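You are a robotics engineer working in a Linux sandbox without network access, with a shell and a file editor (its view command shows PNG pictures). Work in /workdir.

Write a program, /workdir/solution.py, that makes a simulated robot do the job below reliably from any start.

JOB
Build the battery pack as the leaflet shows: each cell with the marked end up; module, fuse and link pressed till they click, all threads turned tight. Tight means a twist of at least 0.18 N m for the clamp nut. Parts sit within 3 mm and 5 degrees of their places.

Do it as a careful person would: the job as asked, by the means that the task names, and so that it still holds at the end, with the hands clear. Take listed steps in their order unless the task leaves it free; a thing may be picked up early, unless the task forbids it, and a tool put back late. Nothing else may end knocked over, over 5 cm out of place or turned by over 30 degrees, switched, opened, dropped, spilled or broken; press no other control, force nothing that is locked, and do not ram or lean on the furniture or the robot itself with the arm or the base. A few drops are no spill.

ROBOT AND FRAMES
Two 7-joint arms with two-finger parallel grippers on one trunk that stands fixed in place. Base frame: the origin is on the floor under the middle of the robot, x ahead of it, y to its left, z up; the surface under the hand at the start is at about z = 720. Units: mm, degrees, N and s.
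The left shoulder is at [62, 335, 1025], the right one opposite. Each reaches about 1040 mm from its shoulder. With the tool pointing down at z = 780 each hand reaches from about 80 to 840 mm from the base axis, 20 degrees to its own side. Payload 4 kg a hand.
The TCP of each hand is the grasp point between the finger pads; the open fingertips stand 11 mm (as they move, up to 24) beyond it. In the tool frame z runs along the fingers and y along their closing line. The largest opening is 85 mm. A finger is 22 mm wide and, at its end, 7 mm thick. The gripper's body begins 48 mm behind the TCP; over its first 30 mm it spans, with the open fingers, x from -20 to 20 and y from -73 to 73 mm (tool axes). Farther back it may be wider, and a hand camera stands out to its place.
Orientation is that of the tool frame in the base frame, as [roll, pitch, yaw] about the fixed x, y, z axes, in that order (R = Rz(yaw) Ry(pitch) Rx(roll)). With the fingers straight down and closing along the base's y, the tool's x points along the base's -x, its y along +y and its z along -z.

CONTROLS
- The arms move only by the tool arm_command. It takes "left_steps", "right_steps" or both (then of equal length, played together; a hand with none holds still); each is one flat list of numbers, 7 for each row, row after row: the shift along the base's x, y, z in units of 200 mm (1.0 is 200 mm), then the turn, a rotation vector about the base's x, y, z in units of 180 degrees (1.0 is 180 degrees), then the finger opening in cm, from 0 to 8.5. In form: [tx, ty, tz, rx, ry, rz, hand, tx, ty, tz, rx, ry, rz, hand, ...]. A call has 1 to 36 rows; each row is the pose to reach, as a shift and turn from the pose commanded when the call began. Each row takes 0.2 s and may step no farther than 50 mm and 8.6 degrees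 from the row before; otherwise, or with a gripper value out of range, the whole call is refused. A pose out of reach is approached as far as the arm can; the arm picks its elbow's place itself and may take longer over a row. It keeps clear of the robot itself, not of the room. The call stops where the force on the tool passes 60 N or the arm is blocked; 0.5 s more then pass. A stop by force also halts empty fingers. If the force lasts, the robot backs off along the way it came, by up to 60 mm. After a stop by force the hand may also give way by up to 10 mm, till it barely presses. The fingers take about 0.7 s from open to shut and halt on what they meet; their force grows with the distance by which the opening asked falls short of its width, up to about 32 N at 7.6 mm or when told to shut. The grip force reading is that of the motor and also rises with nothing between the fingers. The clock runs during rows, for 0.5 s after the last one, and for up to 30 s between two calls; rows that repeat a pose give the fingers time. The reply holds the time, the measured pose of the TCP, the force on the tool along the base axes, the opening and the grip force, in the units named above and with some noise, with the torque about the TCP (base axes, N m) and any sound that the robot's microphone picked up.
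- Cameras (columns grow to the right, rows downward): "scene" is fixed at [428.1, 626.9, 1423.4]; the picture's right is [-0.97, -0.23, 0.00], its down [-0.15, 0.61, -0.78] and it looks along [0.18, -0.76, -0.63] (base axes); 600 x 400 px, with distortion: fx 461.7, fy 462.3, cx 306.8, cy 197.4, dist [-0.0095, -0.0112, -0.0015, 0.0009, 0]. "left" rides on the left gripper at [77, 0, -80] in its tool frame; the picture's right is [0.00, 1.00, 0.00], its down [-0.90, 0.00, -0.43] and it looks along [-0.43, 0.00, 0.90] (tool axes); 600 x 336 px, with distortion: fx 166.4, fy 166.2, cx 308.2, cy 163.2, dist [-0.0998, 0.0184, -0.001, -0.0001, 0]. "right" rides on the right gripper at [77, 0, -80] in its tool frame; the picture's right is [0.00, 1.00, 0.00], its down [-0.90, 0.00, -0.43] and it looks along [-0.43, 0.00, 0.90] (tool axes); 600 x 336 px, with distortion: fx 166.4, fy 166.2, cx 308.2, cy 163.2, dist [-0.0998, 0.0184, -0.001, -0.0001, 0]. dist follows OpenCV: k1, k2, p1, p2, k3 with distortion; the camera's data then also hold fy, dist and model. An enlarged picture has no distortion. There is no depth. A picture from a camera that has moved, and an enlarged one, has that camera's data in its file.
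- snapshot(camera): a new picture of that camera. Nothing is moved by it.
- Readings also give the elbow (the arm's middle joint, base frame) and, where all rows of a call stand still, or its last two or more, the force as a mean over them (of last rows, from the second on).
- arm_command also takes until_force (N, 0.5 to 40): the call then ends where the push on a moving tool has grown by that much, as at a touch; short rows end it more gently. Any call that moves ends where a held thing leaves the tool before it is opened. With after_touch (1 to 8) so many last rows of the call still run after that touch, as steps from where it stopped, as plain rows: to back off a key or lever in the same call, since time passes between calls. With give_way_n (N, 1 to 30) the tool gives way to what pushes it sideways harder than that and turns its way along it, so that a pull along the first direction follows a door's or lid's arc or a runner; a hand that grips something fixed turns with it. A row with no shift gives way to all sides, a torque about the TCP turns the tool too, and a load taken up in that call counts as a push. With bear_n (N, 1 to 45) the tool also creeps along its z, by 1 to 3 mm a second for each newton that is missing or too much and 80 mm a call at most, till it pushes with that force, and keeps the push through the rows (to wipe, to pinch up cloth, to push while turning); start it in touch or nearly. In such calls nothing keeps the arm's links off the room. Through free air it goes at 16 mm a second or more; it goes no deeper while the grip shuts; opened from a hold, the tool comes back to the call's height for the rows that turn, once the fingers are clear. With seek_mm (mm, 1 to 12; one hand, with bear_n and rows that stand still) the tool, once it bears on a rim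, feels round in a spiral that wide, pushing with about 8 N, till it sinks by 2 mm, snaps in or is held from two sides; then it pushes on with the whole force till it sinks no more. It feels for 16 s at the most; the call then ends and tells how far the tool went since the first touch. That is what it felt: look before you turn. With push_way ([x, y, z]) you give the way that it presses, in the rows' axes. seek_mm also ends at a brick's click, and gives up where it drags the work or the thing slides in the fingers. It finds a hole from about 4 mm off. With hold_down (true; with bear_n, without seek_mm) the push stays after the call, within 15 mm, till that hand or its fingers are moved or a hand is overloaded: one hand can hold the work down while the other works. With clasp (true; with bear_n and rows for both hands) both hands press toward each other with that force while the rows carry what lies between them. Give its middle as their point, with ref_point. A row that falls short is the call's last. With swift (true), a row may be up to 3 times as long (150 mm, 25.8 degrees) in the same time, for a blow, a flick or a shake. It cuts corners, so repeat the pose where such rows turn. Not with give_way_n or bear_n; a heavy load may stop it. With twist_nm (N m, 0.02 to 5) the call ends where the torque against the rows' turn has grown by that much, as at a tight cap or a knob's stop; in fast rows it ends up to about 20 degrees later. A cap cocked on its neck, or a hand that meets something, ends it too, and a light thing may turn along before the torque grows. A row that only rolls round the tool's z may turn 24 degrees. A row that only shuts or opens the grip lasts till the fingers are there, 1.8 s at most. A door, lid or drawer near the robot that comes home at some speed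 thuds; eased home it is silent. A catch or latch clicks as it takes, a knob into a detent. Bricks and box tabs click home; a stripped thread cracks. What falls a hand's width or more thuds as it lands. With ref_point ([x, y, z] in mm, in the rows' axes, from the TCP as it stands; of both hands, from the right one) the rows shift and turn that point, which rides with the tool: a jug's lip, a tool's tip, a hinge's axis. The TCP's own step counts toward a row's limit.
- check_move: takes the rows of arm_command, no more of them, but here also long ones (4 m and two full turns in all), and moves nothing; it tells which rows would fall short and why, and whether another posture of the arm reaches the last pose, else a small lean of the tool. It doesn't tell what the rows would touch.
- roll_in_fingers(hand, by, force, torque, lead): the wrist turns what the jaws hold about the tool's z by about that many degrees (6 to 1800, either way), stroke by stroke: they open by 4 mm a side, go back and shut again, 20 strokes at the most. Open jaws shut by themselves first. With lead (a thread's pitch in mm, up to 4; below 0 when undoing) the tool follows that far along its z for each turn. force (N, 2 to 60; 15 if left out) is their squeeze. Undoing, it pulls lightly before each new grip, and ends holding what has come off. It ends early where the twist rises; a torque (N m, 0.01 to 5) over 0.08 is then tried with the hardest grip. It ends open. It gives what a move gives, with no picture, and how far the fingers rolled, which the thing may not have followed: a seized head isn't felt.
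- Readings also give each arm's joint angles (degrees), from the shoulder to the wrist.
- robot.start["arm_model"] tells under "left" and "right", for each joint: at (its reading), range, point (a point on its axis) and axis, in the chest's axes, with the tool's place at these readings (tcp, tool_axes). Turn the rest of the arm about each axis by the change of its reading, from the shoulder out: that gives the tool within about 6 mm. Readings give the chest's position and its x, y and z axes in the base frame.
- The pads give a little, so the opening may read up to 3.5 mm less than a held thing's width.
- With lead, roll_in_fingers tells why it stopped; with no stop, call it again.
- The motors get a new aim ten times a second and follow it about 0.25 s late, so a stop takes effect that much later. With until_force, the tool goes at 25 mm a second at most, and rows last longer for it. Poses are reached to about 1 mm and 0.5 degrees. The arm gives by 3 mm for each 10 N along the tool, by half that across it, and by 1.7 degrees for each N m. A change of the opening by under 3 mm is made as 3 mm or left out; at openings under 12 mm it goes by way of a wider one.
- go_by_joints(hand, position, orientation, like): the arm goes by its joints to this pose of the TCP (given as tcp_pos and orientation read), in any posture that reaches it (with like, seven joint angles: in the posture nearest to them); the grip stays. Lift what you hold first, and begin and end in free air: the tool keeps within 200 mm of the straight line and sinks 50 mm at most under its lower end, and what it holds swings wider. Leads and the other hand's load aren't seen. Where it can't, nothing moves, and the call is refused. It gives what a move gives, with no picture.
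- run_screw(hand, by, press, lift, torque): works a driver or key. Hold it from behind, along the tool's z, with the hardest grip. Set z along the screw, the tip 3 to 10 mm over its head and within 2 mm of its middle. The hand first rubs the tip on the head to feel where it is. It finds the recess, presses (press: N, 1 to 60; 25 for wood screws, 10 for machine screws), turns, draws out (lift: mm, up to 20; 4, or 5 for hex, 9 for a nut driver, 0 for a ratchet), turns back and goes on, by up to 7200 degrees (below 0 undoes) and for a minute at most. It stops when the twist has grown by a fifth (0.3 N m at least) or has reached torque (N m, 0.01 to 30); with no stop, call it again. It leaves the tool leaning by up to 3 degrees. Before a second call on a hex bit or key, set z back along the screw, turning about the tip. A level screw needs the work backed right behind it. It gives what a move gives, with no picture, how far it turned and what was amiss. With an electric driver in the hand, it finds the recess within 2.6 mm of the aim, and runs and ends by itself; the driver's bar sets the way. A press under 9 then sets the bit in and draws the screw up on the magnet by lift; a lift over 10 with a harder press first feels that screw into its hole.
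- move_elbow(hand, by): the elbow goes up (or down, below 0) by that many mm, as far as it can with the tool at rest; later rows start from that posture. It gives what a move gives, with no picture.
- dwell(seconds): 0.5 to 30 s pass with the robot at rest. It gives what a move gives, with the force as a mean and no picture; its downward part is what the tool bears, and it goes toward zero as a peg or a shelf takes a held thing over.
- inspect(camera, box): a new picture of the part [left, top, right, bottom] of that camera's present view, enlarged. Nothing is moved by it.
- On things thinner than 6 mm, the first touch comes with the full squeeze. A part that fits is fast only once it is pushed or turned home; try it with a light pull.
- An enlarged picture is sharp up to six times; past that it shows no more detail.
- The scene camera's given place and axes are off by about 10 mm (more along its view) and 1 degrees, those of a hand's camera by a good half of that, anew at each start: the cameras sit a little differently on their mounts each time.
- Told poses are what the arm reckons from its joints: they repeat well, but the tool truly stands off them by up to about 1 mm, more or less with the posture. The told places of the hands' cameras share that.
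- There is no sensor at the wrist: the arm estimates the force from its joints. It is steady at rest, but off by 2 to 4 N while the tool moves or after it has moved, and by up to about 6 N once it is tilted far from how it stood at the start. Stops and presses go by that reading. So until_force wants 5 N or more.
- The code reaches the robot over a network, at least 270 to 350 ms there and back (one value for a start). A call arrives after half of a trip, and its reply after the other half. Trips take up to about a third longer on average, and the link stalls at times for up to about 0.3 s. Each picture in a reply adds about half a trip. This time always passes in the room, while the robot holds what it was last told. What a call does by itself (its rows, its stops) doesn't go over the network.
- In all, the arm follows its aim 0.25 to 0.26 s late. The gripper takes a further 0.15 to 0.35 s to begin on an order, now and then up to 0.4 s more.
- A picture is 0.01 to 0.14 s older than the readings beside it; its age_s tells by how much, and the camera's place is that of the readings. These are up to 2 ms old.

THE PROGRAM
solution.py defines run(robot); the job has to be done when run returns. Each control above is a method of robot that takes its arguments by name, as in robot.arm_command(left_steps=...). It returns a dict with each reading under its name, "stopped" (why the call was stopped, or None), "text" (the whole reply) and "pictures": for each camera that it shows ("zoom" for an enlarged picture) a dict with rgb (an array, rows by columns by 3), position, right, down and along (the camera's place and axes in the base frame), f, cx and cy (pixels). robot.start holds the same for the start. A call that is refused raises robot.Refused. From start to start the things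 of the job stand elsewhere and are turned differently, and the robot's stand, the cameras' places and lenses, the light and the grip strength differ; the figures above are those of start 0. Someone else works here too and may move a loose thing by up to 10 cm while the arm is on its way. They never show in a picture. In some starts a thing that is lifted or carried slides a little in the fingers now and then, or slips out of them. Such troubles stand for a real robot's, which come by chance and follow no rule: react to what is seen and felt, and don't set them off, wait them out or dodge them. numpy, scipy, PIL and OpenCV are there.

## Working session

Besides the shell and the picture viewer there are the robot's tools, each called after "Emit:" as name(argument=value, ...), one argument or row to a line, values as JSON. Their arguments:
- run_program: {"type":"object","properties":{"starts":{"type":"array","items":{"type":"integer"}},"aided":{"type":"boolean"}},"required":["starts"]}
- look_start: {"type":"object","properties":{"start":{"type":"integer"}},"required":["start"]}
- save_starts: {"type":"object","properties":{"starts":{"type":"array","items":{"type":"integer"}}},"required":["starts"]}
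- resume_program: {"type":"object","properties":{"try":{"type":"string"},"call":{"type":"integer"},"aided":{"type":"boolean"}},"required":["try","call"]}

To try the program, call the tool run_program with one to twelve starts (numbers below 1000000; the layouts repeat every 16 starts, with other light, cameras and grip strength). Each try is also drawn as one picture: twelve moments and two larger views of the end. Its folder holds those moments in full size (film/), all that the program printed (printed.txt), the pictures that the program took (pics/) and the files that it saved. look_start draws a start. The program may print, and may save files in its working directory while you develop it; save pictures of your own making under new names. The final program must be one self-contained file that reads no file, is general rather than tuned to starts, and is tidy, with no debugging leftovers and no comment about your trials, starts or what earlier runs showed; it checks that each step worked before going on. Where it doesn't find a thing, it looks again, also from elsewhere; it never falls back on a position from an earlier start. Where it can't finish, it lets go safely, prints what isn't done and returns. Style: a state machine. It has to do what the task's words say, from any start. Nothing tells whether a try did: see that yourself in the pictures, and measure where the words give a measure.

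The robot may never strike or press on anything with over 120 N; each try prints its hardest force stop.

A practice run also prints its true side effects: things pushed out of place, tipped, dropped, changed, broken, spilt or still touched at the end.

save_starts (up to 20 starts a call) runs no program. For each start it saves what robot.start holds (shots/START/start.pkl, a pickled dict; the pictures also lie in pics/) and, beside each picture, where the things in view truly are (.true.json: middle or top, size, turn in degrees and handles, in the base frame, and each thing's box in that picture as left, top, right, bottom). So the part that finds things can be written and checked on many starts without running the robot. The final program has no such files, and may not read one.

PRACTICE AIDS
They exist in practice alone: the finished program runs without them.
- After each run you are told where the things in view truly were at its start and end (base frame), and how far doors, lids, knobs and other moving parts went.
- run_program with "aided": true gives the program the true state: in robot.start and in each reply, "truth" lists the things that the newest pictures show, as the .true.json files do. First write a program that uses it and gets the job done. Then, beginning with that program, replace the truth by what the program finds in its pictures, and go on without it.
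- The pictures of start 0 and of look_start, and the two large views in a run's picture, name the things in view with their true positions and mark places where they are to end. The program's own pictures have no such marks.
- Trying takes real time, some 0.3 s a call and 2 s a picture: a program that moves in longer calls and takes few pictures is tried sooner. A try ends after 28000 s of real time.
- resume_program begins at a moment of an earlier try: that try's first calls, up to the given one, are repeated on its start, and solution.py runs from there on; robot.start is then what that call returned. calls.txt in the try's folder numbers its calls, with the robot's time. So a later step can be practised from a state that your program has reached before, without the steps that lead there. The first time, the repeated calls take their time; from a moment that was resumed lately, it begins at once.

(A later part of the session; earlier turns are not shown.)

```bash
cd /workdir; cat src/c_vision.py
```

```text
# ---------------------------------------------------------------- finding things in pictures

def likeness(kind, views, turn, places, most=400):
    """How well the part, so turned, fits the views at each of these places: about 1 at best."""
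    points, normals, codes = kind.spots
    points, normals, halo, halo_normals = (apply(turn, each) for each in (points, normals, *kind.halo))
    chosen = sample(np.flatnonzero((points[:, 2] > kind.buried) & (normals[:, 2] > -0.9)), most)
    points, normals, codes = points[chosen], normals[chosen], codes[chosen]
    halo, halo_normals = sample(halo, most // 2), sample(halo_normals, most // 2)
    groups = 1.0 * (codes[:, None] == np.unique(codes))
    credit, seen = np.zeros((2, len(places), groups.shape[1]))
    spill, around = np.zeros((2, len(places)))
    for view in views:
        shown = view.shows(places, margin=np.ptp(points, axis=0).max() / 2)
        toward = unit(view.pose[:3, 3] - places[shown])
        colours = view.colour_at(view.project(places[shown, None] + points))
        weights = np.maximum(toward @ normals.T - 0.15, 0) * (colours != HIDDEN)
        credit[shown] += (weights * ((colours == codes) - 0.5 * (colours == COLOUR_CODE["mat"]))) @ groups
        seen[shown] += weights @ groups
        colours = view.colour_at(view.project(places[shown, None] + halo))
        weights = (np.abs(toward @ halo_normals.T) < 0.5) & (colours != HIDDEN)
        spill[shown] += (weights & (colours == COLOUR_CODE[kind.colour])).sum(axis=1)
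        around[shown] += weights.sum(axis=1)
    shares = np.sqrt(seen)
    return dot(shares, credit / (seen + 0.5)) / (shares.sum(axis=1) + 0.1) - 0.8 * spill / (around + 1)


def likeness_at(kind, views, pose):
    return likeness(kind, views, shifted(pose, -pose[:3, 3]), pose[None, :3, 3])[0]


def coloured_places(colour, views, places, margin):
    """Those places near which the colour shows in a fair share of the views."""
    votes, voters = np.zeros((2, len(places)))
    offsets = grid([-margin, 0, margin], [-margin, 0, margin], [0])
    for view in views:
        shown = np.flatnonzero(view.shows(places))
        colours = view.colour_at(view.project(places[shown, None] + offsets))
        votes[shown] += (colours == COLOUR_CODE[colour]).any(axis=1)
        voters[shown] += (colours != HIDDEN).all(axis=1)
    return places[votes > 0.45 * voters]


def search(kind, views, area, rests, most=1, floors=0.0):
    """The likeliest poses, well apart, with their likeness.

    A rest is a height over the table with the turns to try there. The floors tell how high each place is filled.
    """
    found = []
    for height, turns in rests:
        places = np.c_[area, np.full(len(area), TABLE + height)][np.full(len(area), height) > floors]
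        places = coloured_places(kind.colour, views, places, 0.42 * kind.size[0])
        rough = sample(places, 20000 // len(turns))
        if len(places):
            scores = np.array([likeness(kind, views, turn, rough, 50) for turn in turns])
            leads = np.argsort(-scores, axis=None)[:15 + 6 * most]
            for which in np.unique(leads // len(rough)):
                near = cKDTree(rough[leads[leads // len(rough) == which] % len(rough)]).query(places)[0] < 14
                found += [(score, shifted(turns[which], place))
                          for score, place in zip(likeness(kind, views, turns[which], places[near]), places[near])]
    best = []
    for score, pose in sorted(found, key=lambda entry: -entry[0]):
        if len(best) < most and all(norm(pose[:2, 3] - other[:2, 3]) > 17 for _, other in best):
            best.append((score, pose))
    return best


def hull_points(corners, pose, view):
    """Points along the outline of a convex body, in its frame, and the directions out of it in the picture."""
    pixels = view.project(apply(pose, corners))
    starts = cv2.convexHull(pixels.astype(np.float32), returnPoints=False).ravel()
    ends = np.roll(starts, -1)
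    sides = pixels[ends] - pixels[starts]
    lengths = np.r_[0, np.cumsum(norm(corners[ends] - corners[starts], axis=1))]
    along = spaced(0.4, lengths[-1] - 0.4, max(lengths[-1] / 160, 1.2))
    side = np.searchsorted(lengths, along) - 1
    share = ((along - lengths[side]) / np.diff(lengths)[side])[:, None]
    outward = unit(sides[side, ::-1] * [1, -1])
    outward *= np.sign(dot(outward, pixels[starts[side]] - pixels.mean(axis=0)))[:, None]
    return corners[starts[side]] * (1 - share) + corners[ends[side]] * share, outward


def outline_points(kind, solid, pose, view):
    """Points where a vivid colour ends on the outline of one solid of a part.

    Returns the points, the directions out of that colour in the picture, and the colour's codes.
    """
    points, outward = hull_points(solid.corners, pose, view)
    camera = inv(pose) @ view.pose
    eye, aside = camera[:3, 3], 0.4 * outward @ camera[:3, :2].T
    inner, outer = kind.colours_along(eye, np.vstack([points - aside, points + aside]) - eye).reshape(2, -1)
    within = points - 3 * aside
    mirrored = solid.grazed(eye, within - eye) & (view.colour_at(view.project(apply(pose, within))) != inner)
    keep = (inner == COLOUR_CODE[solid.colour]) & (outer != inner) & ~mirrored
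    if COLOUR_CODE[solid.colour] not in VIVID:
        inner, outward, keep = outer, -outward, keep & np.isin(outer, VIVID)
    return apply(pose, points[keep]), outward[keep], inner[keep]


def outlines(kind, views, pose):
    """Each view that has any of the part's outline, with the points, directions and colours of that."""
    found = []
    for view in views:
        pieces = [outline_points(kind, solid, pose, view) for solid in kind.solids if solid.colour]
        found.append((view, *map(np.concatenate, zip(*pieces))))
    return [outline for outline in found if len(outline[1])]


def find_edges(view, points, outward, codes, reach):
    """Where its colour ends, within reach of each outline point.

    Returns the points that could be seen, the normals of the planes from the camera through their
    edges, and which of them had an edge.
    """
    scale = view.f / norm(points.mean(axis=0) - view.pose[:3, 3])
    band = int(np.clip(round(scale), 2, 5))
    offsets = np.arange(-int(reach * scale) - 2 * band, int(reach * scale) + 2 * band + 1)
    centres = view.project(points)
    colours = view.colour_at(centres[:, None] + offsets[:, None] * outward[:, None])
    sums = [np.cumsum(mask, axis=1) for mask in (colours == codes[:, None], colours == HIDDEN)]
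    inner, middle, outer = sums[0][:, :-2 * band], sums[0][:, band:-band], sums[0][:, 2 * band:]
    fall = (2 * middle - inner - outer) / band * (sums[1][:, 2 * band:] == sums[1][:, :-2 * band])
    cuts = offsets[band:-band] + 0.5
    best = np.argmax(fall - 0.3 * np.abs(cuts) / cuts[-1], axis=1)
    edges = centres + cuts[best, None] * outward
    profile = view.rgb_at(edges[:, None] + np.linspace(-2.5, 2.5, 11)[:, None] * outward[:, None])
    contrast = profile[:, :1] - profile[:, -1:]
    inside = np.clip(dot(profile - profile[:, -1:], contrast) / (dot(contrast, contrast) + 1), 0, 1)
    edges += (inside.sum(axis=1) / 2 - 2.75)[:, None] * outward
    planes = unit(np.c_[outward, -dot(outward, edges - view.centre) / view.f] @ view.pose[:3, :3].T)
    found = fall.max(axis=1) > 0.7
    seen = found | (view.colour_at(centres) != HIDDEN)
    return points[seen], planes[seen], found[seen]


def close_in(guess, spread, rounds, merits, prior):
    """The best of many poses spread round the guess, ever more narrowly.

    merits rates the steps from a pose, given the fineness of the round; prior is the price of straying.
    """
    pose, best = guess, np.zeros(6)
    for narrowing, band in rounds:
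        tries = np.vstack([best, best + narrowing * np.random.default_rng(0).normal(size=(1200, 6))])
        steps = (tries - best) @ spread
        winner = np.argmax(merits(pose, steps, band) - prior * dot(tries, tries))
        pose, best = stepped(pose, steps[winner]), tries[winner]
    return pose


def carried(points, pose, steps):
    """Where the points of a part at this pose get to with each of these small steps."""
    return points + steps[:, None, :3] + np.cross(np.radians(steps[:, None, 3:]), points - pose[:3, 3])


def play_along(axes, play):
    return np.kron(np.eye(2), axes.T) * np.array(play, float)[:, None]


def snap_outline(kind, views, guess, spread):
    """The pose near the guess with most of its outline near an edge of its colour."""
    def merits(pose, steps, band):
        found, hits = outlines(kind, views, pose), [np.zeros((len(steps), 1))]
        every = 1 + sum(len(outline[1]) for outline in found) // 300
        for view, *outline in found:
            points, outward, codes = (each[::every] for each in outline)
            pixels = view.project(carried(points, pose, steps))
            across = outward * max(band * view.f / norm(pose[:3, 3] - view.pose[:3, 3]), 1.5)
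            inner, outer = view.colour_at(pixels - across), view.colour_at(pixels + across)
            hits.append((inner == codes) & (outer != codes) & (outer != HIDDEN))
        return np.hstack(hits).mean(axis=1)

    return close_in(guess, spread, ((1, 1.3), (0.35, 0.9), (0.12, 0.6)), merits, 0.012)


def fit_end_on(kind, view, guess):
    """Fits a held part that is seen from its top, where its width tells its distance.

    Its flanks mirror what is near them, so any sharp change of colour counts as an edge. Returns the
    pose and how sharp its outline is: 0 to 1.
    """
    def merits(pose, steps, band):
        points, outward = hull_points(kind.rounded, pose, view)
        pixels = view.project(carried(apply(pose, points), pose, steps))
        shades = cv2.GaussianBlur(np.log(view.rgb + np.float32(12)), (0, 0), 0.7 * band)
        inner, outer = (cv2.remap(shades, np.float32(pixels + way * band * outward), None, cv2.INTER_LINEAR)
                        for way in (-1, 1))
        contrast = norm(outer - inner, axis=-1)
        return (contrast / (contrast + 0.15 * band)).mean(axis=1)

    spread = play_along(view.tool[:3, :3], [3, 0.2, 3, 0.1, 1.5, 0.1])
    pose = close_in(guess, spread, ((1, 3), (0.4, 1.8), (0.15, 1), (0.05, 1)), merits, 0.004)
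    return pose, merits(pose, np.zeros((1, 6)), 1)[0]


def fit_outline(kind, views, guess, play, axes=np.eye(3), reach=2.0):
    """Moves the part till its outlines lie on the edges in the views.

    play tells how far the guess may be off, along and about the given axes. Returns the pose and the
    share of the visible outline that lies on an edge.
    """
    spread = play_along(axes, play)
    pose, prior, share = snap_outline(kind, views, guess, spread), inv(spread).T, 0.0
    for reach in np.maximum(reach * np.array([1, 1, 0.6, 0.35, 0.2]), 1.2):
        rows = [np.zeros((0, 8))]
        for view, *outline in outlines(kind, views, pose):
            points, planes, found = find_edges(view, *outline, reach)
            levers = np.radians(np.cross(points - pose[:3, 3], planes))
            rows.append(np.c_[planes, levers, dot(planes, view.pose[:3, 3] - points), found])
        rows = np.vstack(rows)
        slopes, gaps = rows[rows[:, 7] > 0, :6], rows[rows[:, 7] > 0, 6]
        if len(gaps) < 8:
            return pose, 0.0
        step, moved = np.zeros(6), step_between(guess, pose)
        for width in reach * np.array([0.8, 0.4, 0.25]):
            weights = np.sqrt(160 * len(views) / max(len(gaps), 60) / (1 + ((gaps - slopes @ step) / width) ** 2))
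            step = np.linalg.lstsq(np.vstack([slopes * weights[:, None], prior]),
                                   np.r_[gaps * weights, -prior @ moved], rcond=None)[0]
        pose, share = stepped(pose, step), np.sum(np.abs(gaps - slopes @ step) < 0.8) / len(rows)
    return pose, share


def stands_at(kind, views, pose):
    """Whether the views show the part at this pose, not leaning."""
    lean = 0.1 if kind.long else 2
    found, share = fit_outline(kind, views, pose, [1.5, 1.5, 1, lean, lean, 1.5])
    step = step_between(pose, found)
    return share > (0.62 if len(views) == 1 else 0.45) and norm(step[:2]) < 4.5 and norm(step[3:5]) < 7


def overhang(view, pose):
    """How far the clamp lies along its length from this pose, to judge by its end that is far from the camera."""
    way, lengths = pose[:3, 1] * np.sign(dot(pose[:3, 1], view.pose[:3, 2])), spaced(0, 200, 4)
    points = pose[:3, 3] + grid([-8, 0, 8], lengths) @ [pose[:3, 0], way]
    orange = (view.colour_at(view.project(points)) == COLOUR_CODE["orange"]).reshape(3, -1).any(axis=0)
    return way * (lengths[orange][-1] - CLAMP.size[1] / 2 if orange.any() else 0)


def pin_contrast(kind, views, pose):
    """How clearly a part's pins stand out from what lies beside them: 0 to 1."""
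    contrasts = [np.zeros(1)]
    for view, pin in itertools.product(views, kind.solids[1:] if kind.pins else []):
        aside = np.ptp(pin.outline[:, 1]) / 2 + 1.8
        points = grid([0], pin.outline[:, 1].mean() + [-aside, 0, aside], spaced(pin.bottom + 2.5, pin.top - 2, 1))
        eye = apply(inv(pose), view.pose[:3, 3])
        hidden = kind.solids[0].entry(eye, points - eye) < 1
        pixels = view.project(apply(pose, points))
        seen = ~(hidden | (view.colour_at(pixels) == HIDDEN)).reshape(3, -1).any(axis=0)
        left, middle, right = view.rgb_at(pixels.reshape(3, -1, 2))
        contrasts.append(np.sqrt(np.maximum(dot(middle - left, middle - right), 0))[seen])
    return min(np.concatenate(contrasts).mean() / 60, 1)


def fit_part(kind, views, guess, play, reach=2.0):
    """Fits a lying part. Returns its pose, likeness and share of outline.

    Which way round it lies is only decided from several views, since in one its body may hide its pins.
    """
    pose, share = fit_outline(kind, views, guess, play, reach=reach)
    if len(kind.lookalikes) > 1 and len(views) > 1:
        pose = max((pose @ turn for turn in kind.lookalikes),
                   key=lambda pose: likeness_at(kind, views, pose) + pin_contrast(kind, views, pose))
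    return pose, likeness_at(kind, views, pose), share


# ---------------------------------------------------------------- the cradle's label

LABEL_HEIGHT = TABLE + PLATE
LABEL_CORNERS = grid([-14, 14], [-104, 104], [0, 22])
MARKS = [(slot % 2 == 1, pose) for slot, y in enumerate(SLOT_Y)
         for pose in (frame(0, y, 0), frame(8.1, y, 13.8, pitch=-90))]
MARK_CORNERS = np.vstack([apply(pose, grid([-6, 6], [-12, 12], [0])) for _, pose in MARKS])
ROW_BOX = np.array([[(8.5, -116, 0), (36, 116, 70)]])
FINGERTIPS = np.array([(11, 46.7, 8.6), (11, -46.7, 8.6)])
ROUND_FINGERTIPS = grid([11], [-68, 68], [-28, 28])
FINE = 0.25     # spacing of the samples in which marks are looked for


def readable_marks(camera, tool, screens):
    """How much of the label shows from this tool pose in the cradle's frame: 0 to 8.

    A screen is a frame that rides on the tool, with the boxes in it that block the view.
    """
    eye = tool @ camera.on_tool
    local = apply(inv(eye), MARK_CORNERS)
    clear = np.all(np.abs(local[:, :2]) < (1.2, 0.85) * local[:, 2:], axis=1)
    for pose, boxes in [(np.eye(4), ROW_BOX)] + [(tool @ pose, boxes) for pose, boxes in screens]:
        clear &= ~crosses(boxes, apply(inv(pose), eye[:3, 3]), apply(inv(pose), MARK_CORNERS))
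    facing = [angle(eye[:3, 3] - pose[:3, 3], pose[:3, 2]) < 60 for _, pose in MARKS]
    return (clear.reshape(-1, 4).all(axis=1) & facing).reshape(-1, 2).any(axis=1).sum()


def summit(profile):
    """Where a profile peaks, in samples from its middle; NaN if it does so at one of its ends."""
    at = np.argmax(profile)
    if not 0 < at < len(profile) - 1:
        return np.nan
    low, top, high = profile[at - 1:at + 2]
    return at - (len(profile) - 1) / 2 + (low - high) / (2 * (low - 2 * top + high) - 1e-9)


def flat_patch(length, width):
    """Points that cover a rectangle, as rows and columns."""
    x, y = np.meshgrid(spaced(-length / 2, length / 2, FINE), spaced(-width / 2, width / 2, FINE), indexing="ij")
    return np.stack([x, y, 0 * x], -1)


def read_marks(view, cradle):
    """The middles of the label's plus and minus marks: in the cradle's frame and in the picture."""
    patch, mark_patch = flat_patch(27, 36), flat_patch(14, 23)
    u, v = np.abs(mark_patch[..., 0]), np.abs(mark_patch[..., 1])
    minus = (v < 4) & (u < 1) | (v > 10.7) | (u > 6.2)
    found = []
    for plus, mark in MARKS:
        pose = cradle @ mark
        sight, covered = view.pose[:3, 3] - pose[:3, 3], view.colour_at(view.project(apply(pose, mark_patch[::8, ::8])))
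        if angle(sight, pose[:3, 2]) > 68 or np.any(covered == HIDDEN):
            continue
        shape = (minus | plus & (v < 1) & (u < 4.3)).astype(np.float32)
        shape = cv2.GaussianBlur(shape, (0, 0), 0.8 * norm(sight) / view.f / FINE)
        whiteness = view.rgb_at(view.project(apply(pose, patch))).min(axis=2)
        match = cv2.matchTemplate(whiteness, shape, cv2.TM_CCOEFF_NORMED)
        shift = FINE * np.array([summit(match.max(axis=1)), summit(match.max(axis=0)), 0])
        if match.max() > 0.6 and np.isfinite(shift).all():
            found.append(np.r_[mark[:3, 3], view.project(apply(pose, shift))])
    return np.reshape(found, (-1, 5))


def read_fingertips(views):
    """The tips of the light stripes on the open pads: in the tool frame and in the first of the views."""
    def colours(tip, patch):
        return np.array([view.rgb_at(view.project(apply(view.tool @ frame(*tip, pitch=-90), patch))) for view in views])

    stripe, asides, changes = (np.abs(flat_patch(1, 9)[:1, :, 1]) < 3.1).astype(np.float32), [], []
    for tip in FINGERTIPS:
        flanks = np.minimum(colours(tip, flat_patch(12, 21) - (17, 0, 0)).min(axis=3).mean(axis=(0, 1)), 110)
        asides.append(FINE * summit(cv2.matchTemplate(flanks[None], stripe, cv2.TM_CCOEFF_NORMED)[0]))
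        ends = colours(tip, flat_patch(17, 3) + (0, np.nan_to_num(asides[-1]), 0)).mean(axis=2)
        changes.append(norm(ends[:, 3:] - ends[:, :-3], axis=2).max(axis=0))
    first = np.argmax(np.max(changes, axis=0) > 0.4 * np.max(changes))
    near = np.abs(np.arange(len(changes[0])) - first - 2) < 7
    steps = np.array([(0, aside, FINE * summit(change * near)) for aside, change in zip(asides, changes)])
    if not np.isfinite(steps).all():
        raise Setback("the fingertips could not be made out")
    return np.c_[FINGERTIPS, views[0].project(apply(views[0].tool, FINGERTIPS + steps))]


def sight_label(view, near):
    """Looks for the label round this pose. Returns the cradle's rough pose and the marks, or None."""
    area = near[:2, 3] + grid(spaced(-21, 21, 3), spaced(-21, 21, 3))
    turns = [frame(yaw=heading(near) + turn) for turn in spaced(-6, 6, 2)]
    found = [pose for score, pose in search(CRADLE, [view], area, [(near[2, 3] - TABLE, turns)]) if score > 0.35]
    found += [snap_outline(CRADLE, [view], pose, np.diag([3, 4, 0, 0, 0, 1.5])) for pose in found]
    marks, pose = max(((read_marks(view, pose), pose) for pose in [near] + found), key=lambda pair: len(pair[0]))
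    if len(marks) < 3:
        return None
    pose = fit_label(view, marks, pose, rise=10)
    marks = read_marks(view, pose)
    return (pose, marks) if len(marks) >= 4 and np.ptp(marks[:, 1]) > 70 else None


def unmistakable(sighting):
    """Whether so much of the label was read that it cannot have been taken for itself two slots further on."""
    return bool(sighting) and np.ptp(sighting[1][:, 1]) > 130


def misses(view, pose, marks):
    """How far the marks of a thing at this pose lie from where they were read, in units of their accuracy."""
    points = apply(pose, marks[:, :3])
    scale = norm(view.pose[:3, 3] - points, axis=1)[:, None] / view.f
    return ((view.project(points) - marks[:, 3:]) * scale).ravel() / 0.08


def fit_label(view, marks, guess, rise=0.7):
    """The cradle's pose from the marks in one view; rise tells how far the guess may be off in height."""
    def residuals(x):
        return np.r_[misses(view, frame(*x[:3], yaw=x[3]), marks), (x[2] - guess[2, 3]) / rise]

    x = least_squares(residuals, np.r_[guess[:3, 3], heading(guess)], loss="soft_l1").x
    return frame(*x[:3], yaw=x[3])


def fit_camera(camera, sightings, guess, tip_views=()):
    """Finds the camera's place on its tool, and the tool's on its arm. Returns the cradle's pose.

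    It takes views of the label, in each of which the arm is a little off, and of the fingertips.
    """
    tips = read_fingertips(tip_views) if tip_views else None
    spread = np.repeat([1.5, 8, 0.5] + [0.5, 0.1] * len(sightings), 3)

    def residuals(x):
        pose, steps = frame(*x[:3], yaw=x[3]), x[7:].reshape(-1, 6)
        camera.offset, camera.correction = frame(*x[4:7]), stepped(np.eye(4), steps[0])
        seen = [misses(view, stepped(pose, step), marks) for (view, marks), step in zip(sightings, steps[1:])]
        seen += [misses(view, view.tool, tips) for view in tip_views[:1]]
        return np.r_[np.concatenate(seen), (x[2] - LABEL_HEIGHT) / 0.7, x[4:] / spread]

    start = np.r_[guess[:2, 3], LABEL_HEIGHT, heading(guess), 0, 0, 0, step_between(np.eye(4), camera.correction)]
    x = least_squares(residuals, np.r_[start, np.zeros(6 * len(sightings))], loss="soft_l1").x
    left = np.abs(residuals(x))
    if np.median(left) > 2 or left[-len(spread):].max() > 6:
        raise Setback("the views of the label do not agree")
    return frame(*x[:3], yaw=x[3])
```

```bash
cd /workdir; cat src/d_hand.py src/b_parts.py
```

```text
# ---------------------------------------------------------------- one arm with its gripper and camera

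UPPER_ARM, FOREARM, WRIST_TO_TCP = 420.8, 314.4, 309.5
LONGEST_REACH = 727.0
ELBOW_SWINGS = np.arange(0.0, 61.0, 10.0)
ROW_SHIFT, ROW_TURN, MOST_ROWS = 45.0, 8.0, 36
# A hand that pushes down gives like a spring, upward and away from its shoulder.
STIFFNESS, SLANT = 1.6, 0.45


def swing_and_twist(pose):
    """The tool's tilt from straight down as a rotation vector, and its turn about its own axis."""
    tilt = unit(np.cross(-UP, pose[:3, 2])) * angle(-UP, pose[:3, 2])
    upright = stepped(pose, np.r_[0, 0, 0, -tilt])
    return tilt, heading(upright) + 180


class Hand:
    def __init__(self, robot, name):
        self.robot, self.name = robot, name
        self.side = 1 if name == "left" else -1
        self.shoulder = np.array([62.0, 335.0 * self.side, 1025.0])
        self.reply = robot.start
        self.aim = self.told_pose       # the pose last commanded
        self.opening = min(self.width, 85.0)
        self.camera = Camera(robot.start["pictures"][name], self.aim)
        self.calibrated = False
        self.clicked = False
        self.shunned = []               # tool poses at which something went wrong

    def call(self, control, **arguments):
        reply = getattr(self.robot, control)(**arguments)
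        self.clicked |= bool(re.search("heard:.*(click|snap)", reply["text"]))
        return reply

    def reading(self, key):
        return self.reply[f"{self.name}_{key}"]

    @property
    def told_pose(self):
        return frame(*self.reading("tcp_pos"), *self.reading("orientation"))

    @property
    def pose(self):
        return self.camera.true_tool(self.told_pose)

    @property
    def width(self):
        return self.reading("width")

    @property
    def outward(self):
        """The level direction from the shoulder to the tool."""
        return unit((self.aim[:3, 3] - self.shoulder) * [1, 1, 0])

    # -- what the arm can reach

    def wrist_joints(self, poses):
        """Reach, and joints 5 to 7 for each swing of the elbow, at each of these tool poses."""
        along, closing = poses[:, None, :3, 2], poses[:, None, :3, 1]
        arm = poses[:, None, :3, 3] - WRIST_TO_TCP * along - self.shoulder
        reach = norm(arm, axis=-1, keepdims=True)
        way, length = arm / reach, np.clip(reach, 150, UPPER_ARM + FOREARM - 1)
        outward = self.side * unit(np.cross(UP, way))
        swings = np.radians(ELBOW_SWINGS)[:, None]
        aside = np.cos(swings) * self.side * np.cross(way, outward) + np.sin(swings) * outward
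        ahead = (length ** 2 + UPPER_ARM ** 2 - FOREARM ** 2) / (2 * length)
        elbow = ahead * way + np.sqrt(UPPER_ARM ** 2 - ahead ** 2) * aside
        forearm = unit(length * way - elbow)
        hinge = unit(np.cross(forearm, along))
        return (reach[:, 0, 0], angle_about(forearm, unit(np.cross(elbow, forearm)), hinge),
                angle(forearm, along), self.side * angle_about(along, hinge, -closing))

    def strain(self, poses, unwound=False):
        """How awkward each pose is for the arm: 0 is easy, 1 is near a limit, over 4 out of reach."""
        reach, fifth, sixth, seventh = self.wrist_joints(np.asarray(poses))
        if unwound:
            seventh = np.unwrap(seventh, period=360, axis=0)
            seventh += 360 * np.round((self.reading("joint angles")[6] - seventh[0]) / 360)
        wrist = (excess(np.abs(fifth), 80, 40) + excess(-sixth, -40, 12) + excess(sixth, 100, 7)
                 + excess(np.abs(seventh), 140, 15) + (ELBOW_SWINGS / 80) ** 2)
        stretch = excess(reach, 560, 250) + excess(reach, 690, 30) + excess(reach, 722, 3) + excess(-reach, -330, 35)
        return wrist.min(axis=1) + stretch + excess(-self.side * np.asarray(poses)[:, 1, 3], 90, 130)

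    def misgivings(self, poses):
        """A penalty for each pose that is like one at which something went wrong."""
        return sum(0.8 * ((norm(poses[:, :3, 3] - bad[:3, 3], axis=1) < 10) & (dot(poses[:, :3, 0], bad[:3, 0]) > 0.94))
                   for bad in self.shunned)

    def within_reach(self, pose, most=LONGEST_REACH - 10):
        """The pose, drawn toward the shoulder at its height as far as the reach demands."""
        arm = pose[:3, 3] - WRIST_TO_TCP * pose[:3, 2] - self.shoulder
        over = norm(arm[:2]) - np.sqrt(max(most ** 2 - arm[2] ** 2, 1))
        return shifted(pose, -max(over, 0) * unit(arm * [1, 1, 0]))

    def can_follow(self, poses):
        every = int(np.ceil(len(poses) / MOST_ROWS))
        return "fall short" not in self.call("check_move", **self.rows(poses[::-every][::-1]))["text"]

    # -- moving

    def rows(self, poses):
        rows, last, told = [], np.zeros(3), inv(self.camera.offset)
        for pose in poses:
            shift, turn = np.split(step_between(self.aim @ told, pose @ told), 2)
            last = min(turn, turn - 360 * unit(turn), key=lambda turn: norm(turn - last))
            rows += [*shift / 200, *last / 180, self.opening / 10]
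        return {f"{self.name}_steps": [float(value) for value in rows]}

    def follow(self, poses, **options):
        """Plays the poses as rows. Returns why the arm stopped, or None."""
        for first in range(0, len(poses), MOST_ROWS):
            part = poses[first:first + MOST_ROWS]
            self.reply = self.call("arm_command", **self.rows(part), **options)
            stopped = self.reply["stopped"]
            if stopped:
                way = unit((part[-1] - self.aim)[:3, 3])
                reached = shifted(self.aim, way * dot(way, (self.pose - self.aim)[:3, 3]))
                self.aim = reached if "row's line" in stopped else self.pose
                return stopped
            self.aim = part[-1]
        return None

    def use(self, control, **arguments):
        self.reply = self.call(control, hand=self.name, **arguments)
        self.aim = self.pose

    @staticmethod
    def line(start, goal, shift=ROW_SHIFT):
        step = step_between(start, goal)
        count = max(1, int(np.ceil(max(norm(step[:3]) / shift, norm(step[3:]) / ROW_TURN))))
        return [stepped(start, step * (row + 1) / count) for row in range(count)]

    def play(self, poses):
        """Follows poses through free air, where the readings also tell what has truly been commanded."""
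        stopped = self.follow(poses)
        if stopped:
            raise Setback(f"the {self.name} arm was held up: {stopped}")
        error = step_between(self.aim, self.pose)
        self.aim = stepped(self.aim, error * (1 if norm(error) > 2.5 else 0.35))

    def move(self, goal, shift=ROW_SHIFT):
        """A straight move through free air."""
        self.play(self.line(self.aim, goal, shift))

    def lift(self, height):
        self.move(self.within_reach(shifted(self.aim, UP * height), LONGEST_REACH), 8)

    def feel(self, goal, force=8, shift=4.5):
        """A slow straight move that ends at a touch. Tells whether there was one."""
        return bool(self.follow(self.line(self.aim, goal, shift), until_force=force))

    def bear(self, force, poses, slant=SLANT, **options):
        """Pushes down with this force while following the poses. The slant keeps the push upright."""
        way = -UP - slant * self.outward
        if not self.follow(poses, bear_n=force, push_way=unit(way).tolist(), **options):
            sprung = self.reading("force")[2] / (STIFFNESS * (1 - SLANT * slant))
            self.aim = shifted(self.aim, way * (self.aim[2, 3] - self.pose[2, 3] + sprung))
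            if "seek_mm" in options:
                self.aim[:2, 3] = self.pose[:2, 3]

    def rock(self, foot, size):
        """Tilts a held part to and fro about its foot under a light push, which walks it in where it jams."""
        tilts = [np.r_[0, 0, 0, way * min(1.5, 60 / span) * axis]
                 for axis, span in zip(foot[:3, :2].T, size[1::-1]) for way in (1, 1, -1, -1) * 2]
        poses = [stepped(foot, tilt) @ inv(foot) @ self.aim for tilt in tilts] + [self.aim] * 3
        self.bear(8, [shifted(pose, -1.2 * self.outward) for pose in poses], slant=0)

    def ease(self):
        """Takes the push off and leaves the tool where it stands."""
        self.follow(self.line(self.aim, self.pose, 5))

    def press(self, forces, goal, foot):
        """Pushes with one force after the other till there is a click.

        The wrist gives under the load; it is turned back about the foot to the orientation of the goal.
        """
        for force in forces:
            if not self.clicked:
                turn = np.clip(step_between(self.pose, goal) * [0, 0, 0, 1, 1, 0], -2, 2)
                self.bear(force, [stepped(foot, turn) @ inv(foot) @ self.aim] * 12)
        self.ease()

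    def wait(self, seconds):
        self.reply = self.call("dwell", seconds=seconds)

    def set_opening(self, opening):
        self.opening = float(np.clip(opening, 0, 85))
        self.follow([self.aim])

    def routes(self, goal, floor, load):
        """Paths to the goal on which gripper and load cross above the floor, the easiest first."""
        points = np.vstack([box_corners(gripper_boxes(max(self.opening, self.width))), load])
        tilt, twist = swing_and_twist(self.aim)
        last_tilt, last_twist = swing_and_twist(goal)
        turn = (last_twist - twist + 180) % 360 - 180
        step, found = goal[:3, 3] - self.aim[:3, 3], []
        for turn in (turn, turn - np.copysign(360, turn)):
            count = int(np.ceil(max(norm(step) / 40, np.hypot(turn, norm(last_tilt - tilt)) / 7.5, 1)))
            path = [self.aim]
            for share in np.linspace(0, 1, count + 1):
                pose = pointing(self.aim[:3, 3] + share * step, twist + share * turn)
                pose = stepped(pose, np.r_[0, 0, 0, tilt + share * (last_tilt - tilt)])
                pose = shifted(pose, UP * max(floor - apply(pose, points)[:, 2].min(), 0))
                path += self.line(path[-1], self.within_reach(pose, LONGEST_REACH), 30 if share == 0 else ROW_SHIFT)
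            path += self.line(path[-1], goal, 20)
            found.append((self.strain(path, unwound=True).max() + count / 30, path[1:]))
        return [path for _, path in sorted(found, key=lambda route: route[0])]

    def travel(self, goal, floor, load=NO_POINTS):
        """Goes up, across and down to the goal; by way of home if the arm's posture allows no other route."""
        path = next(filter(self.can_follow, self.routes(goal, floor, load)), None)
        if not path:
            self.back_off()
            self.go_home()
            path = next(filter(self.can_follow, self.routes(goal, floor, load)), None)
        if not path:
            self.shunned.append(goal)
            raise Setback(f"the {self.name} arm has no way to {goal[:3, 3].round()}")
        self.play(path + [goal] * 2)

    def back_off(self):
        """Goes up and toward the robot, well clear of the bench."""
        x, _, z = self.aim[:3, 3]
        self.move(self.within_reach(shifted(self.aim, UP * max(900 - z, 0))), 20)
        self.move(self.within_reach(shifted(self.aim, (min(520 - x, 0), 0, max(1000 - self.aim[2, 3], 0)))))

    def go_home(self):
        self.use("go_by_joints", position=[480, 330 * self.side, 1040], orientation=[180, 0, 180 + 40 * self.side],
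                 like=[-15, 30, -20, 80, 10, 75, 120])

    # -- looking

    def viewpoint(self, target, yaw, lean, height, aside=10.0):
        """Tool pose at this height from which the target lies that many degrees off the camera's axis."""
        pose = pointing((0, 0, height), yaw, lean)
        eye = pose @ self.camera.on_tool
        sight = (eye @ frame(roll=aside))[:3, 2]
        spot = eye[:3, 3] + sight * (target[2] - eye[2, 3]) / sight[2]
        return self.within_reach(shifted(pose, target - spot))

    def look(self, points=None):
        """An enlarged picture that takes in these points, or all that the fingers leave free."""
        box = [100, 0, 500, 225] if points is None else self.camera.box_round(self.pose, points)
        picture = self.call("inspect", camera=self.name, box=[float(edge) for edge in box])["pictures"]["zoom"]
        return View(picture, self.camera, self.width)


# ---------------------------------------------------------------- the parts' shapes

# Hue range, saturation range and value range of each colour once the mat has its known tint.
COLOURS = {
    "red": ((-20, 11), (0.42, 1), (0.1, 2)), "orange": ((11, 33), (0.6, 1), (0.2, 2)),
    "yellow": ((40, 66), (0.6, 1), (0.07, 2)), "wood": ((22, 50), (0.25, 0.6), (0.25, 2)),
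    "green": ((95, 175), (0.28, 1), (0.1, 2)), "blue": ((216, 243), (0.4, 1), (0.16, 2)),
    "purple": ((246, 295), (0.3, 1), (0.12, 2)), "mat": ((190, 228), (0.2, 0.5), (0.33, 2)),
    "pale": ((-60, 300), (0, 0.2), (0.36, 2)), "dark": ((-60, 300), (0, 1), (0, 0.3)),
}
COLOUR_CODE = {name: code for code, name in enumerate(COLOURS, 1)}
VIVID = [COLOUR_CODE[name] for name in ("red", "orange", "yellow", "green", "blue", "purple")]
MAT_TINT = np.array([110.0, 140.0, 165.0])


class Solid:
    """An upright convex prism of one colour."""

    def __init__(self, outline, bottom, top, colour):
        self.outline, self.bottom, self.top, self.colour = np.array(outline, float), bottom, top, colour
        self.corners = np.array([(*point, z) for z in (bottom, top) for point in self.outline])
        self.sides = np.roll(self.outline, -1, axis=0) - self.outline
        flanks = unit(np.c_[self.sides[:, 1], -self.sides[:, 0]])
        self.normals = np.vstack([np.c_[flanks, np.zeros(len(flanks))], UP, -UP])
        self.offsets = np.r_[dot(flanks, self.outline), top, -bottom]

    def depth(self, points):
        """How deep the points lie in the solid; negative outside."""
        return (self.offsets - points @ self.normals.T).min(axis=1)

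    def entry(self, eye, rays):
        """After how many of its lengths each ray from the eye enters the solid; infinite if it misses."""
        slope = rays @ self.normals.T
        cuts = (self.offsets - self.normals @ eye) / np.where(np.abs(slope) < 1e-9, 1e-9, slope)
        enter, leave = np.where(slope < 0, cuts, 0).max(axis=1), np.where(slope < 0, np.inf, cuts).min(axis=1)
        return np.where(enter < leave, enter, np.inf)

    def grazed(self, eye, rays):
        """Whether each ray from the eye meets the solid so slantwise that this mirrors what lies beyond."""
        points = eye + np.minimum(self.entry(eye, rays), 1e3)[:, None] * rays
        faces = np.argmin(self.offsets - points @ self.normals.T, axis=1)
        return (self.depth(points) > -0.01) & (dot(self.normals[faces], unit(rays)) > -0.3)

    def skin(self, gap, inset=0.0):
        """Points on the surface with their normals, at least inset from the rims."""
        lengths = np.r_[0, np.cumsum(norm(self.sides, axis=1))]
        along = spaced(0, lengths[-1], gap)[:-1] + inset if inset or len(self.sides) > 4 else np.concatenate(
            [spaced(low, high, gap)[:-1] for low, high in zip(lengths, lengths[1:])])
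        side = np.minimum(np.searchsorted(lengths, along, "right") - 1, len(self.sides) - 1)
        rim = self.outline[side] + unit(self.sides[side]) * (along - lengths[side])[:, None]
        heights = spaced(self.bottom + inset, self.top - inset, gap) if self.top - self.bottom >= 2 * inset else []
        face = grid(*[spaced(low + inset, max(high - inset, low + inset), gap)
                      for low, high in zip(self.outline.min(axis=0), self.outline.max(axis=0))])
        face = face[(self.offsets[:-2] - face @ self.normals[:-2, :2].T).min(axis=1) > inset - 0.01]
        layers = [(rim, z, self.normals[side]) for z in heights]
        layers += [(face, self.top, [UP] * len(face)), (face, self.bottom, [-UP] * len(face))]
        return (np.vstack([np.c_[flat, np.full(len(flat), z)] for flat, z, _ in layers]),
                np.vstack([np.reshape(normals, (-1, 3)) for _, _, normals in layers]))


def block(length, width, bottom, top, colour, x=0.0, y=0.0):
    corners = np.array([(-1, -1), (1, -1), (1, 1), (-1, 1)]) * (length / 2, width / 2)
    return Solid(corners + (x, y), bottom, top, colour)


def rod(diameter, bottom, top, colour, x=0.0, y=0.0):
    turns = np.radians(np.arange(0, 360, 15))
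    return Solid(np.c_[np.cos(turns), np.sin(turns)] * diameter / 2 + (x, y), bottom, top, colour)


def rounded_box(size, radius):
    """Points whose hull is a box with rounded edges."""
    ball = unit(grid(*[[-1, -0.4, 1e-6, 0.4, 1]] * 3))
    return (grid(*[[-1, 1]] * 3)[:, None] * (np.array(size) / 2 - radius) + radius * ball).reshape(-1, 3)


@dataclass(eq=False)
class Kind:
    """What a part looks like. Its frame has z up when it is built in; the first solid is its body."""
    name: str
    solids: list
    period: float = 180.0                       # it is the same after this turn about z; 0 if it is round
    holes: list = field(default_factory=list)   # upright holes, as solids
    gap: float = 4.0                            # spacing of the points whose colours are compared
    buried: float = -np.inf                     # below this level it may be hidden in a hole
    rests: list = field(default_factory=list)   # how it is found lying: pitch, and height over the table
    lookalikes: list = field(default_factory=lambda: [np.eye(4)])   # turns that leave its outline the same
    pins: bool = False                          # whether the solids after its body are pins
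    rounded: np.ndarray = None                  # the finer shape of a body with pins

    @property
    def colour(self):
        return self.solids[0].colour

    @cached_property
    def corners(self):
        return np.vstack([solid.corners for solid in self.solids])

    @cached_property
    def points(self):
        """Points all over the part, for keeping the gripper clear of it."""
        return np.vstack([solid.skin(4.0)[0] for solid in self.solids])

    @cached_property
    def spots(self):
        """Points of known colour on the outside, their normals and their colour codes."""
        found = []
        for solid in (solid for solid in self.solids if solid.colour):
            points, normals = solid.skin(min(self.gap, np.ptp(solid.corners, axis=0).max() / 5), 1.5)
            covered = [other.depth(points + normals * 0.3) > 0 for other in self.solids if other is not solid]
            covered += [hole.depth(points) > -1.5 for hole in self.holes]
            keep = ~np.any(covered + [np.zeros(len(points), bool)], axis=0)
            found.append(np.c_[points, normals, np.full(len(points), COLOUR_CODE[solid.colour])][keep])
        found = np.vstack(found)
        return found[:, :3], found[:, 3:6], found[:, 6].astype(int)

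    @cached_property
    def halo(self):
        """Points a little way off the body, where its colour must not show when seen across their normals."""
        points, normals = self.solids[0].skin(2 * self.gap)
        points = points + 6 * normals
        keep = np.all([solid.depth(points) < -3 for solid in self.solids if solid.colour], axis=0)
        if self.size[2] < 2:
            return points[keep & (normals[:, 2] == 0)], normals[keep & (normals[:, 2] == 0)] * 0.55
        return points[keep], normals[keep]

    @cached_property
    def spins(self):
        return np.array([frame(yaw=yaw) for yaw in np.arange(0, 360, self.period or 15)])

    @cached_property
    def size(self):
        return np.ptp(self.solids[0].corners, axis=0)

    @property
    def long(self):
        return bool(self.size[1] > 100)

    def colours_along(self, eye, rays):
        """The code of the colour that each ray from the eye meets first; 0 for none. Pins mirror their body."""
        entries = [np.full(len(rays), 1e9)] + [solid.entry(eye, rays) for solid in self.solids]
        codes = [COLOUR_CODE.get(self.colour if self.pins else solid.colour, 0) for solid in self.solids]
        return np.array([0] + codes)[np.argmin(entries, axis=0)]

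    def turns(self, pitch):
        """The ways in which it can lie with this pitch, as far as they look different."""
        if not self.period and pitch % 180 == 0:
            return [frame(pitch=pitch)]
        step = 4 if self.long else 15
        return [frame(pitch=pitch, yaw=yaw) for yaw in range(0, 180 if self.period == 180 else 360, step)]

    def stages(self, pose):
        """The pitches and heights at which it can be set down, those nearest to this pose first; a rod also lies."""
        level = sorted((rest for rest in self.rests[::-1] if rest[0] % 90 == 0), key=lambda rest: -rest[1])
        found = sorted(dict(level).items(), key=lambda rest: abs(rest[0] - angle(pose[:3, 2], UP)))
        return found + [(90, self.size[0] / 2)] * bool(self.size[2] > 2 * self.size[0] and not self.period)

    def clearance(self, pose):
        """How far its lowest point lies under its origin."""
        return -(self.corners @ pose[2, :3]).min()

    @cached_property
    def falls(self):
        """How it may lie after a fall, on the table or on other things: heights, and the turns to try at each."""
        pitches = np.arange(-180, 180, 30) if self.long or self.period == 360 else np.arange(0, 181, 18)
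        lowest = {pitch: self.clearance(frame(pitch=pitch)) for pitch in pitches}
        return [(height, [turn for pitch in pitches if -4 < height - lowest[pitch] < 32 for turn in self.turns(pitch)])
                for height in np.arange(min(lowest.values()), 46, 6.5)]


SLOT_Y = (np.arange(8) - 3.5) * 24.0
POSTS = (-107.0, 107.0)
ROW_X, POST_TOP, BLOCK_TOP, PLATE = 22.0, 79.0, 24.0, 12.0

CRADLE = Kind("cradle", period=360, gap=7, solids=[
    *[block(12, 21, -0.1, 0.1, "red", 0, y) for y in SLOT_Y[1::2]],
    *[block(0.2, 21, 8, 20, "red", 8, y) for y in SLOT_Y[1::2]],
    block(14, 26, 0, 10.8, "yellow", -25, -75), block(14, 36, 0, 12.6, None, -25, -12),
    block(11, 36, 0, 7.7, None, -25, 60), block(90, 240, -PLATE, -0.1, "dark", 2),
    block(28, 196, 0, BLOCK_TOP, None, ROW_X + 0.1),
    *[rod(5.8, 0, POST_TOP, None, ROW_X, y) for y in POSTS]])
CELL = Kind(
    "cell", period=0, gap=5, buried=-12, rests=[(0, 32.5), (0, 38.5), (180, 32.5), (180, 38.5)],
    solids=[rod(18.4, -23, 23, "green"), rod(18.4, 23, 30, "red"), rod(18.4, -30, -23, "dark"),
            rod(18.4, 30, 31.5, "green"), rod(18.4, -32.3, -30, "green"), rod(15.3, 31.5, 31.7, "red"),
            rod(6.4, 31.7, 32.5, None), rod(13.8, -32.5, -32.3, "pale")])
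CLAMP = Kind(
    "clamp", gap=9, rests=[(0, 12.5)],
    solids=[block(26.8, 231.6, -2.5, 0, "orange"), block(26, 194.5, -12.7, -2.5, "orange")],
    holes=[*[rod(11, -13, 0, None, 0, y) for y in SLOT_Y], *[rod(7.2, -3, 0, None, 0, y) for y in POSTS]])
STRIP = Kind(
    "contact strip", gap=7, rests=[(0, 4.5), (0, 14), (-24, 10.5), (24, 10.5), (-42, 10), (42, 10)],
    solids=[block(26.2, 231.8, -0.1, 0, "green"), block(26, 231.6, -1.6, -0.1, None), block(20, 15, 0, 12, "pale"),
            *[block(10, 34, 0, 0.1, None, 0, y) for y in (-72, -24, 24, 72)],
            *[rod(6, -4.5, -1.6, None, 0, y) for y in SLOT_Y]],
    holes=[rod(7.2, -1.6, 0, None, 0, y) for y in POSTS])
NUT = Kind(
    "nut", period=0, rests=[(0, 9.7)],
    solids=[rod(25.5, -4.8, 4.8, "purple"), rod(12, -9.8, -4.8, None)], holes=[rod(6.7, -10, 5, None)])
MODULE = Kind(
    "guard module", period=360, gap=3, rests=[(0, 8.3), (-35, 8.5), (35, 8.5)], lookalikes=[frame(), frame(yaw=180)],
    solids=[block(24, 46, -1.6, 0, "blue"), block(17, 24, 0, 9.1, None, 0, -6), block(17, 24, 9.1, 9.2, "pale", 0, -6),
            Solid([(-12, 23), (-12, 14), (-3, 23)], 0, 0.1, "pale"), block(5, 29.5, -8.4, -1.6, None)])
FUSE = Kind(
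    "fuse", rests=[(90, 4.5)], lookalikes=[frame(), frame(roll=180)], pins=True,
    rounded=rounded_box((9, 28.7, 19), 0.8),
    solids=[block(8.6, 28.6, -9.4, 9.4, "red"), *[block(0.8, 8, -20.5, -9.4, None, 0, y) for y in (-8, 8)]])
LINK = Kind(
    "link", rests=[(90, 6)], lookalikes=[frame(roll=roll) for roll in (0, 90, 180, 270)], pins=True,
    rounded=rounded_box((12, 21.7, 21), 1.5),
    solids=[block(11.2, 21.4, -10.5, 10.5, "yellow"), *[rod(3.6, -20.5, -10.5, None, 0, y) for y in (-5.5, 5.5)]])
```

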